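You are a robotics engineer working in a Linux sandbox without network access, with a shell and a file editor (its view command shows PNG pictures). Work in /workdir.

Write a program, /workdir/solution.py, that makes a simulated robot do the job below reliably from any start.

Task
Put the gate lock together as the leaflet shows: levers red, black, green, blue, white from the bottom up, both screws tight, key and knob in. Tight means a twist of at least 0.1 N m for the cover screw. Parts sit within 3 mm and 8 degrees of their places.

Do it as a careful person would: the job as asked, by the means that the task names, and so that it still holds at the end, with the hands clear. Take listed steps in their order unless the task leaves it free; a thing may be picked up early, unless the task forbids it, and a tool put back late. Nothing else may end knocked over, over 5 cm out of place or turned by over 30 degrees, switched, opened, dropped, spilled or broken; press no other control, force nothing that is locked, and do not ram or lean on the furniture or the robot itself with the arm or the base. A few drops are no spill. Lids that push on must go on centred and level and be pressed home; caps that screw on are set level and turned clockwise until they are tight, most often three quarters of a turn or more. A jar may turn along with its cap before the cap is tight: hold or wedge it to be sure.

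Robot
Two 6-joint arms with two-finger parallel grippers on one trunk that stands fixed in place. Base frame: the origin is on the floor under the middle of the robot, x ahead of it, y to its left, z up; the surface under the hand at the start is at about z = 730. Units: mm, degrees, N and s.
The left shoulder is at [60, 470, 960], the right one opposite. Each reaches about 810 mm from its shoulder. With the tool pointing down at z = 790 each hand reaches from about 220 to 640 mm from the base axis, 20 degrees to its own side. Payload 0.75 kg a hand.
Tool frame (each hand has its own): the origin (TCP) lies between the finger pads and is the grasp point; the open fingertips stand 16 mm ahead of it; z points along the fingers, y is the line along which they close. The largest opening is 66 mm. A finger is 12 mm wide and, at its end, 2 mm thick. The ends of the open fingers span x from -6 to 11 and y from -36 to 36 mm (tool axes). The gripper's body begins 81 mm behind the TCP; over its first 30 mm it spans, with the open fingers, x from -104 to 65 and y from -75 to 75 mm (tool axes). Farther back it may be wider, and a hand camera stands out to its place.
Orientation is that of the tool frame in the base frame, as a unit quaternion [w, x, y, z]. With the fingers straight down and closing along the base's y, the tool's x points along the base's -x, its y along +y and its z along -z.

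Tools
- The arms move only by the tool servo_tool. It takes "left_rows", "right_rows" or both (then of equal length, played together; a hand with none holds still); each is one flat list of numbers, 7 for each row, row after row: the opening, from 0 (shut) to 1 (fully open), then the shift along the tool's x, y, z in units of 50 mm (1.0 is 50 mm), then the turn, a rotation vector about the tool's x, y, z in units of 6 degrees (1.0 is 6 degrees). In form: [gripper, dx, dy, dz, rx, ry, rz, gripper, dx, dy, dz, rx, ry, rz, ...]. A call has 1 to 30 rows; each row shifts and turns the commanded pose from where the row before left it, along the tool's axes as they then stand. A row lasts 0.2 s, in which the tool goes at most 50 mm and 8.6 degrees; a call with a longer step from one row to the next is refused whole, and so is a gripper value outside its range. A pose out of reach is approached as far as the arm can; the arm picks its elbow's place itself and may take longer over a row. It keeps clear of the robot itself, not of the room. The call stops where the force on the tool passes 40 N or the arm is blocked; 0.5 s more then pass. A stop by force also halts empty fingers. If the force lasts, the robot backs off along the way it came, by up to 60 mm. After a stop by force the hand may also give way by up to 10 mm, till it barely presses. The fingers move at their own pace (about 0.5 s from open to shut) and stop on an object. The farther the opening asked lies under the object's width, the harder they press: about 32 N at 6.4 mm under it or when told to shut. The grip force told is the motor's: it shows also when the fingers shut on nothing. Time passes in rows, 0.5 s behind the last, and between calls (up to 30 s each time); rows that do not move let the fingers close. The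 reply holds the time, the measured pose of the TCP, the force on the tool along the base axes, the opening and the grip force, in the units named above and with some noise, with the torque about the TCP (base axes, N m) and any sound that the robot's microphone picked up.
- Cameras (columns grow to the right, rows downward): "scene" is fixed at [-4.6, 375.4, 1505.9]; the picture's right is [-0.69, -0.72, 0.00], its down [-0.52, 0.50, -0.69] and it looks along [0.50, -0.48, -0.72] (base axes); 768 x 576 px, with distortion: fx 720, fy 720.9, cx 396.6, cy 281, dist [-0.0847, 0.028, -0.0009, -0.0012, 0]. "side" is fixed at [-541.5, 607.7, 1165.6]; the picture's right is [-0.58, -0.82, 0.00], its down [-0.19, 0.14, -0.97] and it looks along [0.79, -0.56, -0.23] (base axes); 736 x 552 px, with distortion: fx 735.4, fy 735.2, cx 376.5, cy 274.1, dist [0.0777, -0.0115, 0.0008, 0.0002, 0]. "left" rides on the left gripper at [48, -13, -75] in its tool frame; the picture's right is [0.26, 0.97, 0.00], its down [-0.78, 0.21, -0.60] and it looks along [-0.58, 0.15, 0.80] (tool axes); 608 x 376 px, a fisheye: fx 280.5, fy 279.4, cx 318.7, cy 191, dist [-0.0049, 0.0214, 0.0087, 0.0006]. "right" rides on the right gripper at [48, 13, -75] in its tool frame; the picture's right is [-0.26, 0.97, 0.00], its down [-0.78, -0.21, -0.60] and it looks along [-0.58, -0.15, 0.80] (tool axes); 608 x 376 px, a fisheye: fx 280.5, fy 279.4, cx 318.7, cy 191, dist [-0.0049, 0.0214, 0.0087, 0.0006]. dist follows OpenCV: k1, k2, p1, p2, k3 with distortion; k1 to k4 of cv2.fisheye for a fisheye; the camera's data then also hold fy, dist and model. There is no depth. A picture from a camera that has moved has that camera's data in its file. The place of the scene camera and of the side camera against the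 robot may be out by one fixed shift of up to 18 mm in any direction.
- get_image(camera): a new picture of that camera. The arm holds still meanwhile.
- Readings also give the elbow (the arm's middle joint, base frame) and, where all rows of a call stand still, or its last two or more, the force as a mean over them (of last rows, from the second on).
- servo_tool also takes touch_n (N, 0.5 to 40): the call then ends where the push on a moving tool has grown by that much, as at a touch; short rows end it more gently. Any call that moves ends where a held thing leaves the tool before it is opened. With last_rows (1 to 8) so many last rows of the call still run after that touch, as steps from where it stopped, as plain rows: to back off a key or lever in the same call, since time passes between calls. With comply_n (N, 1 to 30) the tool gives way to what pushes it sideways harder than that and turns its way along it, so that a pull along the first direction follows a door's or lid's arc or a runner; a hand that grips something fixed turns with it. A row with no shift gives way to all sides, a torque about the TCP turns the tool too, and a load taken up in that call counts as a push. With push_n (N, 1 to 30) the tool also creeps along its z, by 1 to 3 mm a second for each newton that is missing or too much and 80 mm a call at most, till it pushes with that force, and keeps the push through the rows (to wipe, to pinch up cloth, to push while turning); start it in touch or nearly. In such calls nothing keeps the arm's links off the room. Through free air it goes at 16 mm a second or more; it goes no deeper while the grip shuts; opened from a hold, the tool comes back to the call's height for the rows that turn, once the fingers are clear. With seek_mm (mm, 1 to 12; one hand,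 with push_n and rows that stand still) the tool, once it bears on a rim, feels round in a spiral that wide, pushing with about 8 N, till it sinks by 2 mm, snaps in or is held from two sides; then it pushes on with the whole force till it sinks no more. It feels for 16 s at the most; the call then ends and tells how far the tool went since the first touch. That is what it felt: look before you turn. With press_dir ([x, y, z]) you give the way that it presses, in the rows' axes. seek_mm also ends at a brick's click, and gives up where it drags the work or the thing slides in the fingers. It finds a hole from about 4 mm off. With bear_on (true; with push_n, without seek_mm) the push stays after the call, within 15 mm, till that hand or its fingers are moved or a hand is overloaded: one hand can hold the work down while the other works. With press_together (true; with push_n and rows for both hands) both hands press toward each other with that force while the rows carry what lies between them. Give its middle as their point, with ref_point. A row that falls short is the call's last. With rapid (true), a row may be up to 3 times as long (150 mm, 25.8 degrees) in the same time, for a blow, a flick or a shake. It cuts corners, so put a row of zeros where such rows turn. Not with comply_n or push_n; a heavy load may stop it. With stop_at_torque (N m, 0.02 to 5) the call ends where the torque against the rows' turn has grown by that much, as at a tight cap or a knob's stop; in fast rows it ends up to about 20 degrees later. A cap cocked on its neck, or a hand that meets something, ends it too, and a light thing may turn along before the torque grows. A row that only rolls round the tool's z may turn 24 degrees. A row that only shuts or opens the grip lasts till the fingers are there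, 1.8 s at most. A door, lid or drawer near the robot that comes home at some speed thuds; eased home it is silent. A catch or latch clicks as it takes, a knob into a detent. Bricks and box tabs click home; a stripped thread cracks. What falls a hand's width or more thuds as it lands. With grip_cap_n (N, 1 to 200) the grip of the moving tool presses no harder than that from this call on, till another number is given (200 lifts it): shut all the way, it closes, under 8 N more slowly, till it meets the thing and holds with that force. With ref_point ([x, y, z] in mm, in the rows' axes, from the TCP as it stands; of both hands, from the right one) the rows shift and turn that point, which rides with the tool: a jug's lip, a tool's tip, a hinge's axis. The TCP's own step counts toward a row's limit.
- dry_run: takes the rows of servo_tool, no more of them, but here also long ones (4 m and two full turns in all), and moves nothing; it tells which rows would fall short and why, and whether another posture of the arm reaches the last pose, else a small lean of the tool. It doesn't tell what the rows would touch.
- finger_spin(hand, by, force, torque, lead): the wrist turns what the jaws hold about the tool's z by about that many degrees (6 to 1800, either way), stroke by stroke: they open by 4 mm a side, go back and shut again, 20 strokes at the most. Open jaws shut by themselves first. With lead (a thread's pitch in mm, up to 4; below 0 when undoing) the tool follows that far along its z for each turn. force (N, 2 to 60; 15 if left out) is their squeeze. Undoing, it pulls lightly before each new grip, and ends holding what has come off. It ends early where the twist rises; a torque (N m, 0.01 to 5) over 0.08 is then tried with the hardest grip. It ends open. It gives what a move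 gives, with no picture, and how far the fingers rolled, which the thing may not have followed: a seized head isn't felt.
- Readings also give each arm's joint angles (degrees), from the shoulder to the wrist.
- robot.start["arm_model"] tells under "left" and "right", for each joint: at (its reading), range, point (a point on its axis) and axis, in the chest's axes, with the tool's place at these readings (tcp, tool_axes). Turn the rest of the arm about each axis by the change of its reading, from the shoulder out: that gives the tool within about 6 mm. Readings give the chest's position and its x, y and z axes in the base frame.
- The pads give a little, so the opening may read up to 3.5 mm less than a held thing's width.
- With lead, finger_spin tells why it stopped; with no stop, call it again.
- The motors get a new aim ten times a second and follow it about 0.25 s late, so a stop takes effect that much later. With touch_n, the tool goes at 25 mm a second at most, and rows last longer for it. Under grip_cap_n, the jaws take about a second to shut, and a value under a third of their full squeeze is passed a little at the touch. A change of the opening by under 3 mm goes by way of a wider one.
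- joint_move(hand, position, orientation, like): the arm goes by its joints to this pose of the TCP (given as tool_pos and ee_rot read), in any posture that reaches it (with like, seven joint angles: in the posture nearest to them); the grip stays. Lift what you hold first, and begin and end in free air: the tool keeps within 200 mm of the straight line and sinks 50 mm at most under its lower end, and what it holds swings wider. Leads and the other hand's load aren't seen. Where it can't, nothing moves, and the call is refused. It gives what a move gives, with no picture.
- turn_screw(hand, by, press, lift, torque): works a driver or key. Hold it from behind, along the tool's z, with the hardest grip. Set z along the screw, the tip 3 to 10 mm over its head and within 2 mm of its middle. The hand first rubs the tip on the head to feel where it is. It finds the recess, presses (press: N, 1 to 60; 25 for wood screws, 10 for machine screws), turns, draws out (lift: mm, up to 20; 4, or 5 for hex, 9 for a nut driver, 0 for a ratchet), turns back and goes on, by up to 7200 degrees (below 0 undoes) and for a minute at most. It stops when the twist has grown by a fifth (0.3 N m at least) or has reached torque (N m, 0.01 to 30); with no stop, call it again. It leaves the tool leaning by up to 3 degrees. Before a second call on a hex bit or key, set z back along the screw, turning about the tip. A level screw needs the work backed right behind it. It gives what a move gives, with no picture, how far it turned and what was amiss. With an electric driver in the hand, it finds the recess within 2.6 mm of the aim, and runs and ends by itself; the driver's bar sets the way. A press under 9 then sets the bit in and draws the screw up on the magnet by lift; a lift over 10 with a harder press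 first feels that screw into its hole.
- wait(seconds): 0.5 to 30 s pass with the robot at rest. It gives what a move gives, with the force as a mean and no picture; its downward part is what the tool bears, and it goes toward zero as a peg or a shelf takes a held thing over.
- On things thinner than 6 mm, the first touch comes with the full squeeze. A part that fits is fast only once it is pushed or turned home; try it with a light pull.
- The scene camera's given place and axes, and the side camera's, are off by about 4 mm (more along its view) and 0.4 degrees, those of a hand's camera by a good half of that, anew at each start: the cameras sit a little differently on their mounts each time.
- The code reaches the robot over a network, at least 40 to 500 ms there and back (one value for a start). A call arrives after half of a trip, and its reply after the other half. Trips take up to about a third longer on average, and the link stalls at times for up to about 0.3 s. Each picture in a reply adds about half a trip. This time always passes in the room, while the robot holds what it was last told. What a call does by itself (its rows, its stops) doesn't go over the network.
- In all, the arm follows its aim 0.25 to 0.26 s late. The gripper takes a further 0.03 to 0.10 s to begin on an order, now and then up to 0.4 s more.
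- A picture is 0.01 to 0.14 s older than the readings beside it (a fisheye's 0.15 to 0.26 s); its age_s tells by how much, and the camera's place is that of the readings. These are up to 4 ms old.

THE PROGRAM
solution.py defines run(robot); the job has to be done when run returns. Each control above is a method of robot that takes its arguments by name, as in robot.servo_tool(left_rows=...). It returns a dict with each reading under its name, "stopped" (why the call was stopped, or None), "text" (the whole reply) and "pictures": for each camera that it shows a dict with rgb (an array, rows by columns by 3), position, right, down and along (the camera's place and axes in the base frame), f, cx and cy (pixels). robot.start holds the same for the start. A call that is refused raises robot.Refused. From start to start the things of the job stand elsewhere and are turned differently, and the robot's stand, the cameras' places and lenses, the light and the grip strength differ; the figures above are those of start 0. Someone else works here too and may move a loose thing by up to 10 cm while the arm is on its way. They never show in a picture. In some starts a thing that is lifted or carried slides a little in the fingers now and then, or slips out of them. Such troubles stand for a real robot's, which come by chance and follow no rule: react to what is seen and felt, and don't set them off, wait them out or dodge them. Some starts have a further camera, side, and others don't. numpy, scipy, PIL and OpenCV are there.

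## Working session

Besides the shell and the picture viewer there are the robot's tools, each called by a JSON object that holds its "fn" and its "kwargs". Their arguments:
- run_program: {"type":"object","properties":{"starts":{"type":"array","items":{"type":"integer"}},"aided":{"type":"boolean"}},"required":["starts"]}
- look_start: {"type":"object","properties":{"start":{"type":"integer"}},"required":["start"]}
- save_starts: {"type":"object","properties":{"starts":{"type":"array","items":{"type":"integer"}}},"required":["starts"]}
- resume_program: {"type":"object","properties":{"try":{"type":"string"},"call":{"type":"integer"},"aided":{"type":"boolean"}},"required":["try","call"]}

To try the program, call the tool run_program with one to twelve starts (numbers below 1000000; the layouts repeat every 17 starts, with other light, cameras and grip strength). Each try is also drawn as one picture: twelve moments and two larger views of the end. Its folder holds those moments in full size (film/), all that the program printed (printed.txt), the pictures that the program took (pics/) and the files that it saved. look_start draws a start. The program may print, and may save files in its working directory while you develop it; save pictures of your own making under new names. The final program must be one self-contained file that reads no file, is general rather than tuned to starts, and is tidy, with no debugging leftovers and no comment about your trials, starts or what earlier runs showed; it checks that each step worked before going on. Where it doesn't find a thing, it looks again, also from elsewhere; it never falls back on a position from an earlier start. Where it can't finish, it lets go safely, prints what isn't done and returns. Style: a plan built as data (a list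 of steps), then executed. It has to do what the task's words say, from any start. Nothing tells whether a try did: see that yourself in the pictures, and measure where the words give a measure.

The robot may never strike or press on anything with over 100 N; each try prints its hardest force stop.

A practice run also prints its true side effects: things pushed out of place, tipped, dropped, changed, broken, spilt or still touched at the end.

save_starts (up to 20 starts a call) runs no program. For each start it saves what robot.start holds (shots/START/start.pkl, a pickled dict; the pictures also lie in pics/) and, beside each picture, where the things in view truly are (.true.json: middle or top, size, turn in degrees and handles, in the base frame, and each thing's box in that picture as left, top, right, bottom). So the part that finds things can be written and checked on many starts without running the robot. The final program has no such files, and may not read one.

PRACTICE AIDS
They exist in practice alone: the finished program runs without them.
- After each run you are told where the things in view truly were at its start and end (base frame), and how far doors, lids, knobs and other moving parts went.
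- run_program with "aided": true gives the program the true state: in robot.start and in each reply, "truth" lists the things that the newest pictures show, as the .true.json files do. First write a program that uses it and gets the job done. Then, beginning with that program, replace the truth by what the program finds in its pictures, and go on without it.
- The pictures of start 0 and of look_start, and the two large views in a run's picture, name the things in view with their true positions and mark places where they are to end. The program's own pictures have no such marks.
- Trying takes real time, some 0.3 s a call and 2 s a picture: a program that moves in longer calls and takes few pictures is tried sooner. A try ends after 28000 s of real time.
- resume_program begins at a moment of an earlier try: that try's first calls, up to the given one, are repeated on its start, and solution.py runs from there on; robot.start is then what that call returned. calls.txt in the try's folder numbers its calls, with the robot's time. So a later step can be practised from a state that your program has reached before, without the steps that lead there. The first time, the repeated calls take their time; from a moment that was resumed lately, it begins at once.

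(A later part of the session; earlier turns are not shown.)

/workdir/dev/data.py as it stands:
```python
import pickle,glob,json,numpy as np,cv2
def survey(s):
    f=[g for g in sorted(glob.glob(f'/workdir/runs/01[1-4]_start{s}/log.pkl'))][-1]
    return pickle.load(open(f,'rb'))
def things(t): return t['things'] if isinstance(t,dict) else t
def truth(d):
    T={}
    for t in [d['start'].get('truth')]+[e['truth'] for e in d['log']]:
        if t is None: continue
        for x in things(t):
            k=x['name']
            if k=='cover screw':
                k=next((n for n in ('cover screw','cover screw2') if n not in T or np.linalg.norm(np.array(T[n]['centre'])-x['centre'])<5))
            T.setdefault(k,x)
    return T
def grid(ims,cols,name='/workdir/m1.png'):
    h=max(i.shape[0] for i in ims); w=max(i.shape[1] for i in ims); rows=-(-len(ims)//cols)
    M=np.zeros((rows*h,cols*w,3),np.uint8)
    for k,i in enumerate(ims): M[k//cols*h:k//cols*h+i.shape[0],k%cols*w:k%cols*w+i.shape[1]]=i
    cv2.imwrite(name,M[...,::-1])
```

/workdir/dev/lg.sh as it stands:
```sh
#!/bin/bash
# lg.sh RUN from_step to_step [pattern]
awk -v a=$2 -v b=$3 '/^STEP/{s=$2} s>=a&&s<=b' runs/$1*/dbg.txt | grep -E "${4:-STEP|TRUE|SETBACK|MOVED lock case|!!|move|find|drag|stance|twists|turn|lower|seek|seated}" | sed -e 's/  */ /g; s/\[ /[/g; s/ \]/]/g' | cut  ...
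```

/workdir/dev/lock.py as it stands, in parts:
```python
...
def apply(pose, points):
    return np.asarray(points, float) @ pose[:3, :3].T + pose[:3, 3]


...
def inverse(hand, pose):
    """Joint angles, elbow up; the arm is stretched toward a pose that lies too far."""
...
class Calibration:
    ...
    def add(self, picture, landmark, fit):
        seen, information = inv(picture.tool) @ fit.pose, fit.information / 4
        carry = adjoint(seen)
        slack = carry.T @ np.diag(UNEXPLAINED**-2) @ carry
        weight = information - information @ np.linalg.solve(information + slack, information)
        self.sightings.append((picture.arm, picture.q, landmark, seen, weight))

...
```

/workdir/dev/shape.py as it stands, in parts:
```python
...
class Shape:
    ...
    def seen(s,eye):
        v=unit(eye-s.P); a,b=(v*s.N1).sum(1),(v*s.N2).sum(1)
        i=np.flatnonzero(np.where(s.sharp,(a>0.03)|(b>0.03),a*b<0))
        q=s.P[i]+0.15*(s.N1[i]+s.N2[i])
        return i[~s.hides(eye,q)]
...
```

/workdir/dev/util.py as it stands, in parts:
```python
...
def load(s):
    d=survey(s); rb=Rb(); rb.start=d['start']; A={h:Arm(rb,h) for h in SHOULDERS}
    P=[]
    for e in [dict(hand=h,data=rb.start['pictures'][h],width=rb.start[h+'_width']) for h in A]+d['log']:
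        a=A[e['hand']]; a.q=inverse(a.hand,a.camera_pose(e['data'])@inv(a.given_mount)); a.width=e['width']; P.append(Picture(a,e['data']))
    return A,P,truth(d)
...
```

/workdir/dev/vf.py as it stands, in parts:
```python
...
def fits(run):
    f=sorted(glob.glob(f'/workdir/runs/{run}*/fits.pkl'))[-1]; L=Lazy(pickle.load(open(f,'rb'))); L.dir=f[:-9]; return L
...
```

```bash
cd /workdir; dev/lg.sh 061_start91 16 17 "STEP|SETB|miss|more|roll|tip |DRIVER|MOVED" | sed -n '22,50p' | cut -c1-150; for s in 85 87 88 89 90 91 93; do echo "== $s";  dev/lg.sh 061_start$s 14 15 "STEP|SETB|roll|lower|grip right 0|grip left 0" | sed 's/stopped in row \([0-9]*\).*tool;/STOP\1/' | awk '/STEP/{printf "\n"} /lower/{l=$4} /grip/{w=$5} /roll/{n=split($0,a,"before"); printf "[%s w%s %s%s]", l, w, ($3~/STOP/?$3:""), a[2]} /SETB/{printf " SETB "}' | sed 's/\.0//g; s/[(), ]\+/ /g' | cut -c1-900; echo; done
```

```text
 #318 c770 DRIVER 0.51/342 [-0.02 -0.05 -1.08 -0.29 -0.1 0.2]
 #319 c772 DRIVER 0.45/161 [-2.73 2.83 -1.89 -0. 0.47 -1.46]
 #320 c772 DRIVER 0.52/190 [-5.94 2.83 -2.59 -0. 0.27 -1.33]
 #321 c774 DRIVER 0.47/208 [-4.55 0.47 -1.66 0. -0.65 0.1]
 #322 c774 DRIVER 0.49/215 [-5.06 0.47 -1.74 0.01 -0.78 0.21]
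 #323 c776 DRIVER 0.46/240 [-0.2 0.58 -0.32 0.01 -0.44 0.2]
 #324 c776 DRIVER 0.47/242 [-0.25 0.66 -0.43 0. -0.35 0.31]
 #325 c781 DRIVER 0.43/263 [-1.11 0.14 0.51 1.53 -1.62 -0.11]
 #326 c781 DRIVER 0.43/260 [-1.43 0.06 1.34 1.65 -1.61 0.01]
 tip right [[-4.32 -3.97 171.01]
 MOVED cross screwdriver [384.0, 4.0, 940.0] [458.0, -57.0, 887.0] 84.0 78.0
 #327 c785 DRIVER 0.43/267 [-1.07 -0.06 0.67 1.42 -1.72 0.]
 #328 c785 DRIVER 0.47/293 [-1.52 -0.06 1.66 1.67 -1.32 0.34]
 miss [1.71 0.82 20.99] [3.81 0.97 20.81]
 MOVED cross screwdriver [458.0, -57.0, 887.0] [462.0, -59.0, 870.0] 77.0 123.0
 miss [1.16 -0.57 3.33] [3.2 -0.02 3.19]
 miss [1.25 0.57 3.84] [3.39 0.92 3.67]
 miss [1.73 0.9 3.84] [3.54 1. 3.56]
 miss [0.01 -1.08 3.01] [2.66 0.31 3.25]
 roll 288.3 stopped in row 5 (right hand): the torque grew by the amount -0.035 -127 33.2 [-0.1 0. 0.7] before [([368.0, -177.0, 755.0], -47.0), ([467
 more -123.0 0.07449878509183988 [2.7 1.8 10.]
 more -118.5 0.16286285638009115 [2.5 1.2 10.7]
 more -115.2 0.47641403242662816 [-0.1 -3.5 6.9]
STEP 17 tighten the second screw call 821 t 1136.6 wall 2331
 MOVED cross screwdriver [462.0, -58.0, 870.0] [469.0, -57.0, 885.0] 130.0 122.0
 #351 c822 DRIVER 0.40/201 [-1.54 0.35 -0. -0.31 -7.69 -0.14]
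 #352 c822 DRIVER 0.46/231 [-0.78 0.56 -4.44 0.69 -8.95 -0.42]
 tip right [[-21.04 1.22 168.94]
 MOVED cross screwdriver [469.0, -57.0, 885.0] [364.0, 55.0, 891.0] 122.0 100.0
== 85

[-16] w9.5 [ [424 -174 761] 154 [505 -37 761] -20 ]][-0.15] w9.5 [ [424 -174 761] 154 [505 -37 760] 28 ]][0.24] w9.5 [ [425 -172 761] 153 [507 -36 759] 89 ]][1.19] w9.7 [ [425 -172 761] 153 [507 -36 758] 140 ]][1.69] w9.6 [ [425 -172 761] 152 [509 -36 758] -175 ]][36] w9.7 [ [425 -172 761] 152 [509 -36 757] -134 ]][2.1] w9.4 [ [425 -172 761] 152 [509 -36 756] -92 ]]
[0.87] w9.8 [ [425 -172 761] 152 [509 -36 755] -38 ]][-0.26] w10 [ [425 -171 760] -162 [509 -36 755] -38 ]][-0.26] w9.6 [ [425 -171 759] -114 [509 -36 755] -38 ]][0.7] w9.6 [ [425 -171 758] -67 [509 -36 755] -38 ]][0.97] w9.9 [ [425 -171 758] -20 [509 -36 755] -38 ]][1.19] w9.5 [ [425 -171 757] 30 [510 -36 755] -38 ]][1.38] w9.5 [ [424 -171 756] 75 [509 -37 755] -38 ]]

== 87

[-16] w9.4 [ [490 -175 761] 132 [418 -317 761] 16 ]][-1.7] w9.3 [ [491 -175 760] 178 [418 -317 761] 16 ]][-15] w9.4 [ [491 -175 759] -136 [418 -317 761] 16 ]][05] w9.5 [ [491 -175 758] -91 [418 -317 761] 16 ]][0.93] w9.8 [ [491 -176 757] -46 [418 -317 761] 16 ]][0.87] w9.6 [ [492 -176 757] -2 [418 -317 761] 16 ]][0.33] w9.7 [ [492 -176 756] 43 [418 -317 761] 16 ]]
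[0.26] w9.4 [ [492 -176 755] 120 [418 -317 761] 15 ]][0.24] w9.5 [ [492 -176 755] 120 [418 -317 760] 64 ]][-0.58] w9.4 [ [492 -176 755] 120 [418 -317 759] 111 ]][-0.49] w9.2 [ [492 -176 755] 120 [418 -317 758] 157 ]][0.25] w9.5 [ [492 -177 755] 120 [418 -317 758] -154 ]][-0.16] w9.5 [ [492 -177 755] 120 [418 -318 757] -108 ]][-0.33] w9.7 [ [492 -177 755] 120 [418 -318 756] -62 ]]

== 88

[-0.14] w9.6 [ [454 -157 761] 140 [348 -277 761] 31 ]][-01] w9.4 [ [454 -157 760] -174 [348 -277 761] 31 ]][-09] w9.8 [ [454 -157 759] -129 [348 -277 761] 31 ]][0.76] w9.5 [ [454 -157 758] -81 [348 -277 761] 31 ]][1.17] w9.7 [ [454 -157 757] -39 [348 -277 761] 31 ]][1.29] w9.8 [ [454 -157 757] 12 [349 -276 761] 31 ]][0.69] w9.5 [ [454 -156 756] 60 [349 -276 761] 32 ]]
[0.12] w9.6 [ [454 -156 755] 133 [349 -276 761] 32 ]][0.39] w9.4 [ [454 -156 755] 133 [349 -276 760] 76 ]][-0.43] w9.5 [ [454 -156 755] 132 [349 -276 759] 124 ]][0.13] w9.6 [ [454 -156 755] 132 [349 -275 758] 169 ]][0.41] w9.5 [ [454 -156 755] 132 [349 -275 758] -140 ]][0.55] w9.5 [ [454 -156 755] 132 [348 -275 757] -96 ]][0.7] w9.7 [ [454 -155 755] 132 [348 -274 756] -48 ]]

== 89

[-0.23] w9.5 [ [446 -24 761] 39 [380 -169 761] -81 ]][-0.57] w9.4 [ [446 -24 760] 87 [380 -169 761] -81 ]][0.3] w9.6 [ [447 -24 759] 137 [380 -168 761] -81 ]][0.68] w9.8 [ [447 -24 758] -178 [380 -168 761] -81 ]][1.28] w9.6 [ [449 -23 758] -126 [380 -167 761] -82 ]][1.46] w9.8 [ [449 -23 757] -83 [381 -167 761] -82 ]][1.45] w9.6 [ [450 -23 756] -33 [381 -166 761] -82 ]]
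[-07] w9.8 [ [450 -22 755] 30 [381 -166 761] -82 ]][-0.55] w9.7 [ [450 -22 755] 30 [381 -166 760] -37 ]][-0.22] w9.8 [ [450 -22 755] 30 [381 -166 759] 8 ]][0.42] w9.8 [ [450 -22 755] 30 [381 -165 758] 54 ]][0.65] w9.9 [ [450 -22 755] 30 [381 -165 758] 110 ]][0.98] w9.6 [ [450 -21 755] 30 [381 -165 757] 165 ]][0.65] w9.9 [ [451 -21 755] 30 [381 -164 756] -131 ]]

== 90

[-0.66] w9.5 [ [434 -61 761] -25 [357 -200 761] 179 ]][-08] w9.6 [ [434 -61 760] 22 [357 -200 761] 179 ]][-0.13] w9.4 [ [434 -61 759] 69 [357 -200 761] 179 ]][0.24] w9.8 [ [434 -61 758] 117 [357 -200 761] 179 ]][0.74] w9.5 [ [434 -60 758] 169 [357 -200 761] 179 ]][0.73] w9.6 [ [434 -60 757] -140 [357 -200 761] 179 ]][0.19] w9.5 [ [434 -60 756] -93 [357 -200 761] 180 ]]
[0.71] w9.6 [ [433 -60 755] -33 [357 -199 761] 180 ]][0.32] w9.5 [ [433 -60 755] -33 [357 -199 760] -134 ]][-0.6] w9.9 [ [433 -60 755] -33 [357 -199 759] -88 ]][04] w9.6 [ [433 -60 755] -33 [357 -199 758] -40 ]][0.58] w9.6 [ [433 -60 755] -33 [356 -199 757] 5 ]][0.66] w9.7 [ [433 -59 755] -33 [356 -198 757] 51 ]][0.53] w9.6 [ [434 -59 755] -33 [356 -198 756] 97 ]]

== 91

[1.21] w9.4 [ [363 -178 761] -39 [464 -55 761] -9 ]][0.11] w9.6 [ [364 -176 761] -39 [465 -53 760] 41 ]][05] w9.6 [ [364 -176 761] -39 [465 -53 759] 86 ]][11] w9.3 [ [364 -176 761] -39 [466 -53 758] 139 ]][1.64] w9.6 [ [364 -176 761] -39 [466 -53 758] -176 ]][3.29] w9.9 [ [365 -174 761] -40 [468 -52 757] -121 ]][1.12] w9.8 [ [365 -174 761] -40 [468 -52 756] -74 ]]
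[-1.59] w9.7 [ [365 -173 761] -40 [468 -52 755] -18 ]][-0.73] w9.5 [ [366 -175 760] 5 [468 -52 755] -17 ]][-02] w9.5 [ [366 -175 759] 52 [468 -52 755] -17 ]][0.6] w9.7 [ [366 -175 758] 98 [468 -53 755] -17 ]][0.87] w9.7 [ [367 -176 757] 144 [468 -53 755] -17 ]][0.76] w9.7 [ [367 -177 757] -169 [468 -53 755] -16 ]][0.88] w9.6 [ [367 -177 756] -126 [468 -53 755] -16 ]]

== 93

[0.28] w9.2 [ [415 -248 761] 110 [495 -110 761] -131 ]][-0.7] w9.7 [ [415 -248 761] 110 [495 -110 760] -86 ]][0.5] w9.7 [ [415 -247 761] 110 [496 -110 759] -40 ]][1.22] w9.6 [ [415 -247 761] 109 [496 -110 758] 7 ]][1.56] w9.8 [ [415 -247 761] 109 [496 -110 758] 51 ]][1.26] w10 [ [416 -246 761] 109 [498 -109 757] 100 ]][1.44] w9.5 [ [416 -245 761] 108 [499 -109 756] 142 ]]
[-0.35] w9.7 [ [416 -245 761] 108 [500 -109 755] -160 ]][0.34] w9.4 [ [416 -245 760] 157 [500 -109 755] -160 ]][05] w9.7 [ [416 -244 759] -157 [500 -109 755] -160 ]][0.5] w9.7 [ [416 -244 758] -106 [500 -109 755] -160 ]][0.81] w9.4 [ [416 -244 758] -51 [500 -109 755] -160 ]][0.65] w9.4 [ [417 -244 757] -7 [500 -109 755] -160 ]][0.64] w9.7 [ [417 -245 756] 40 [500 -109 755] -160 ]]
```

```bash
cd /workdir/dev; cat > c1.py <<'EOF'
from util import *
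import sys
C=pickle.load(open(glob.glob(f'/workdir/runs/{sys.argv[1]}/calls.pkl')[0],'rb'))
for c in C:
    if int(sys.argv[2])<=c['call']<=int(sys.argv[3]): print(c['call'],c['hand'],len(c['aims']),'tcp',c['pose'][:3,3].round(1),'tip',apply(c['pose'],(0,0,171)).round(1),'q',c['q'].round(1),'F',c['force'],c['torque'])
EOF
python3 c1.py 061_start91 808 822; echo; python3 c1.py 061_start85 586 625; sed -n '805,823p' ../runs/061_start91/calls.txt | tr '\n' ';'
```

```text
808 right 1 tcp [462.5 -58.2 949.7] tip [475.6 -51.4 779.3] q [  47.6   47.8   36.6   -6.2   91.9 -157.6] F [-4.  -3.5  0.1] [-0.01, -0.09, 0.01]
809 right 1 tcp [465.8 -57.3 945.3] tip [476.2 -51.2 774.8] q [  47.2   50.2   32.8   -5.7   94.1 -158.1] F [-4.7 -4.1 -1.4] [0.04, -0.05, 0.01]
810 right 1 tcp [467.1 -57.1 941.2] tip [475.1 -51.  770.5] q [  46.9   51.3   31.4   -5.1   94.8 -158.3] F [-4.6 -4.7  0. ] [0.05, -0.07, -0.01]
813 right 1 tcp [467.6 -57.3 938.4] tip [475.9 -50.9 767.7] q [  46.9   51.    32.5   -5.1   93.9 -158.3] F [4.2 4.4 0.8] [-0.04, 0.16, -0.03]
814 left 3 tcp [441.6 168.4 865.7] tip [431.2  71.4 725.2] q [-26.   27.4  96.9 -43.4  52.   95.5] F [ 2.9 -1.  -0.9] [0.01, -0.01, -0.02]
821 right 3 tcp [476.8 -63.1 955.2] tip [490.5 -53.6 785. ] q [  46.    49.7   31.8   -5.7   94.  -114.7] F [-3.4 -3.7  0.3] [-0.01, -0.06, -0.03]

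587 right 19 tcp [ 330.3 -498.1  933.9] tip [ 329.8 -498.   762.9] q [ -6.2 -10.7 127.   -1.2  66.4  -4. ] F [ 1.9 -0.2 -0.8] [0.04, -0.1, -0.02]
589 left 20 tcp [382.1   0.4 941.6] tip [ 382.4 -120.7  820.9] q [ -46.3   26.2   87.3  -48.5   41.2 -137.4] F [ 3.2 -3.6 -0.2] [0.01, 0.05, -0.02]
591 right 11 tcp [ 442.5 -110.9  983.9] tip [360.   26.2 923.4] q [22.2 39.2 70.5 66.5 93.1  3.6] F [-3.  -0.9  0. ] [-0.04, -0.08, -0.06]
593 right 3 tcp [425.7 -81.3 969.3] tip [346.   57.3 908.8] q [26.  39.  73.8 68.3 87.7  1.7] F [ 3.2  1.8 -1.6] [-0.01, 0.06, 0.09]
595 right 2 tcp [411.6 -58.  961.4] tip [333.1  80.3 898.3] q [29.1 38.9 75.  68.8 84.   1.8] F [ 3.5  1.5 -0.6] [0.05, 0.04, 0.04]
597 right 1 tcp [406.2 -52.1 956.5] tip [328.6  86.5 893.1] q [30.  38.7 76.2 69.3 82.6  1.3] F [ 4.   2.  -1.5] [-0.03, 0.04, 0.1]
598 right 0 tcp [406.2 -51.7 957.4] tip [328.7  87.  894.2] q [30.1 38.7 76.2 69.4 82.5  1.3] F [0.8 0.9 0.8] [-0.06, 0.04, 0.04]
599 left 0 tcp [380.8   1.2 942.8] tip [ 381.  -119.7  821.9] q [ -46.3   25.8   87.6  -48.3   41.2 -137.6] F [ 1.  -1.1 -1. ] [-0.02, -0.02, 0.03]
600 left 6 tcp [381.6  56.6 998.6] tip [382.  -65.3 878.6] q [ -40.9   15.3   93.   -46.6   48.3 -137.6] F [ 2.8 -2.5 -0.2] [-0.05, -0.05, 0.07]
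602 left 17 tcp [328.1 438.9 930.1] tip [326.4 439.4 759.1] q [ -7.6 -10.  126.7   0.1  63.7  -9.3] F [ 0.8 -0.6  0.8] [-0.04, 0.02, 0.03]
604 right 22 tcp [490.6 -62.5 953.5] tip [511.6 -31.  786.7] q [  42.1   43.5   44.2    1.6   81.8 -159.5] F [4.3 4.2 0.1] [-0.07, 0.07, 0.04]
606 left 10 tcp [385.8 182.  870.8] tip [431.1  95.6 730.4] q [-35.3  11.1 122.5 -47.2  20.8  67.4] F [-1.1  0.1  0.6] [0.02, 0.01, -0.04]
607 left 3 tcp [455.9 107.3 839.7] tip [500.6  20.4 699.3] q [-38.1  29.5  99.1 -37.5  23.3  54.4] F [-1.6  1.9  0. ] [-0.03, -0.06, 0.03]
609 right 1 tcp [488.7 -61.5 950.4] tip [509.3 -31.9 783.2] q [  42.5   43.8   44.1    1.1   82.1 -159.3] F [-1.8 -1.5 -0.3] [-0.01, 0.05, -0.03]
610 right 1 tcp [486.6 -56.3 946.9] tip [507.8 -28.4 779.5] q [  43.2   44.8   42.9    0.4   82.5 -158.7] F [-3.  -3.5 -2.3] [0.06, -0.01, 0.04]
611 right 1 tcp [487.3 -53.9 944.1] tip [508.7 -28.7 776.3] q [  43.6   46.3   40.5   -0.4   84.  -158.3] F [-4.4 -4.8 -2.2] [0.04, -0.01, -0.01]
612 right 1 tcp [487.8 -52.2 938.9] tip [508.7 -29.7 770.6] q [  43.8   47.9   38.5   -1.    85.2 -158.2] F [-3.9 -3.4 -1.6] [0.04, -0.01, 0.02]
615 right 1 tcp [488.5 -52.3 936.4] tip [510.6 -29.7 768.3] q [  43.9   47.5   39.7   -1.2   84.1 -158.2] F [5.  4.8 1. ] [-0.03, 0.12, -0.02]
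616 left 3 tcp [389.7 179.4 870.6] tip [435.3  91.4 731.2] q [-35.1  11.8 121.8 -48.9  20.9  68.4] F [ 2.1 -1.3 -1.1] [0.01, 0.07, -0.07]
620 right 3 tcp [494.4 -48.7 944.8] tip [520.9 -23.6 777.8] q [ 43.9  48.1  37.3  -1.3  84.3 128.4] F [-4.2 -3.2 -1.8] [0.05, -0.04, 0.0]
621 right 1 tcp [494.1 -48.7 946.6] tip [520.3 -23.6 779.5] q [ 43.8  48.2  36.8  -1.2  84.8 128.4] F [ 0.1  1.2 -1.6] [0.02, -0.1, -0.02]
623 left 10 tcp [326.9 440.3 929.7] tip [326.9 439.9 758.7] q [ -7.1 -10.6 127.4  -0.2  62.9  -8.5] F [ 1.6 -0.3 -0.8] [-0.03, -0.08, -0.02]
624 right 21 tcp [488.9 -58.2 952.6] tip [510.2 -26.2 786. ] q [ 42.5  44.   43.5   1.6  82.4 -39.5] F [ 3.9  4.3 -0.9] [0.03, -0.02, -0.01]
805 1119.7 s get_image;806 1120.3 s get_image;807 1121.4 s servo_tool;808 1122.2 s servo_tool;809 1123.0 s servo_tool;810 1123.9 s servo_tool;811 1124.4 s get_image;812 1124.9 s get_image;813 1126.0 s servo_tool;814 1127.2 s servo_tool;815 1128.6 s servo_tool;816 1130.1 s servo_tool;817 1131.5 s servo_tool;818 1133.0 s servo_tool;819 1134.4 s servo_tool;820 1135.2 s servo_tool;821 1136.6 s servo_tool;822 1137.1 s get_image;823 1141.7 s servo_tool;
```

```bash
cd /workdir/dev; cat > c2.py <<'EOF'
from vf import *
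for run in ('061_start85','061_start88','061_start90','061_start91'):
    C=pickle.load(open(f'/workdir/runs/{run}/calls.pkl','rb')); L=fits(run); seen=set(); n=0
    for e in list.__iter__(L):
        if e['name']=='SHANK' and e['hand']=='right' and e['call'] not in seen:
            seen.add(e['call']); cs=[c for c in C if c['call']<=e['call'] and c['hand']=='right']; c=cs[-1]
            if e['call']-c['call']==2 and n<7:
                n+=1; q=inverse('right',e['tool'])-inverse('right',c['pose'])
                print(run[-2:],e['call'],'tip creep',(apply(e['tool'],(0,0,171))-apply(c['pose'],(0,0,171))).round(2),'dq',q.round(2),'last step',(c['q']-c['q0']).round(2))
EOF
python3 c2.py
```

```text
85 614 tip creep [ 1.78 -0.01 -0.19] dq [ 0.    0.05 -0.02 -0.2  -0.21  0.09] last step [ 0.27  1.56 -2.02 -0.58  1.24  0.1 ]
85 634 tip creep [ 0.21 -1.43 -0.89] dq [-0.02  0.29 -0.44 -0.15  0.39  0.02] last step [ 0.46  1.02 -1.46 -0.71  0.83  0.8 ]
85 653 tip creep [ 0.85 -1.16 -1.91] dq [-0.02 -0.3   0.95 -0.19 -0.67  0.02] last step [ 0.25  2.63 -4.19 -0.68  2.4   0.1 ]
85 659 tip creep [ 0.4  -0.85 -0.15] dq [-0.03 -0.11  0.23 -0.08 -0.1   0.07] last step [ 0.14  1.7  -2.53 -0.52  1.66  0.  ]
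85 665 tip creep [ 0.82 -1.09 -0.5 ] dq [-0.05  0.03  0.03 -0.12 -0.01  0.  ] last step [ 0.53  2.17 -3.72 -0.62  2.39  0.3 ]
85 716 tip creep [ 1.06 -1.19 -0.46] dq [-0.07  0.04  0.02 -0.15 -0.06  0.07] last step [ 0.45  1.03 -1.05 -0.42  0.53  0.4 ]
85 722 tip creep [ 1.02 -1.04 -0.2 ] dq [-0.01  0.02  0.   -0.21 -0.03  0.03] last step [ 0.15  1.04 -1.   -0.38  0.58  0.7 ]
88 671 tip creep [ 0.11 -0.09  0.37] dq [ 0.01 -0.03 -0.03 -0.03  0.04 -0.08] last step [ 0.58  1.2  -1.28 -0.91  0.82  0.7 ]
88 677 tip creep [-0.08  0.04  0.13] dq [ 0.01  0.02 -0.07 -0.    0.07 -0.1 ] last step [ 0.12  0.79 -0.61 -0.29  0.3   0.3 ]
88 699 tip creep [ 0.9  -0.17  0.13] dq [-0.01  0.12 -0.17 -0.1   0.07 -0.06] last step [ 0.84  0.24  0.77 -0.88 -0.94  1.3 ]
88 705 tip creep [ 0.82 -0.42 -0.25] dq [-0.07  0.03  0.01 -0.06 -0.1  -0.07] last step [ 0.77  0.06  0.6  -0.66 -0.78  1.  ]
90 717 tip creep [-1.15 -0.27  0.02] dq [ 0.13 -0.28  0.5  -0.09 -0.2   0.02] last step [ 0.3   1.04 -1.27 -0.3   0.8   0.3 ]
90 723 tip creep [-0.7  -0.15 -0.35] dq [ 0.11 -0.3   0.62 -0.1  -0.36  0.05] last step [ 0.45  1.4  -2.08 -0.88  1.22  0.3 ]
90 729 tip creep [-0.43 -1.    0.59] dq [ 0.13 -0.32  0.48 -0.24 -0.14  0.11] last step [ 0.34  1.15 -1.21 -0.39  0.86  0.3 ]
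90 743 tip creep [-0.13  0.82  0.02] dq [ 0.1   0.24 -0.44 -0.05  0.22  0.04] last step [ 0.33  1.74 -2.66 -0.39  1.62  0.7 ]
90 768 tip creep [-0.55  0.5  -0.91] dq [ 0.15  0.07  0.07 -0.06 -0.12  0.04] last step [ 0.82  0.06  0.55 -0.79 -0.86  1.2 ]
90 774 tip creep [0.04 0.35 0.03] dq [ 0.12  0.04 -0.07 -0.1   0.02  0.11] last step [ 1.05  0.01  0.76 -0.98 -1.34  1.3 ]
90 780 tip creep [-0.7   0.41 -0.63] dq [ 0.1   0.08  0.02  0.01 -0.02  0.06] last step [ 0.88  0.25  0.28 -0.81 -0.74  1.1 ]
91 794 tip creep [ 1.6   0.15 -0.08] dq [-0.06 -0.05  0.12 -0.06 -0.28  0.03] last step [-0.45  0.95 -0.95  0.81  0.56 -0.4 ]
91 800 tip creep [ 1.77 -0.26 -0.08] dq [-0.07 -0.27  0.56 -0.12 -0.53  0.06] last step [-0.37  0.91 -1.11  0.61  0.58 -0.4 ]
91 806 tip creep [1.6  0.15 0.02] dq [-0.08 -0.21  0.42 -0.04 -0.45 -0.03] last step [-0.28  3.11 -5.2   0.51  3.   -0.4 ]
91 812 tip creep [ 1.82 -0.    0.21] dq [-0.1  -0.32  0.59 -0.04 -0.57 -0.04] last step [-0.29  1.16 -1.43  0.6   0.78 -0.2 ]
91 862 tip creep [ 0.41 -1.68 -1.1 ] dq [-0.   -0.03  0.25 -0.24 -0.17  0.36] last step [ 0.66  0.29  0.42 -0.82 -0.48  0.9 ]
91 868 tip creep [ 0.43 -1.3  -0.04] dq [-0.03 -0.06  0.1  -0.16 -0.    0.15] last step [ 0.79  0.44  0.08 -0.91 -0.14  1.  ]
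91 874 tip creep [-0.13 -1.64 -1.32] dq [ 0.02 -0.06  0.35 -0.2  -0.22  0.18] last step [ 0.67  0.15  0.32 -0.81 -0.66  1.1 ]
```

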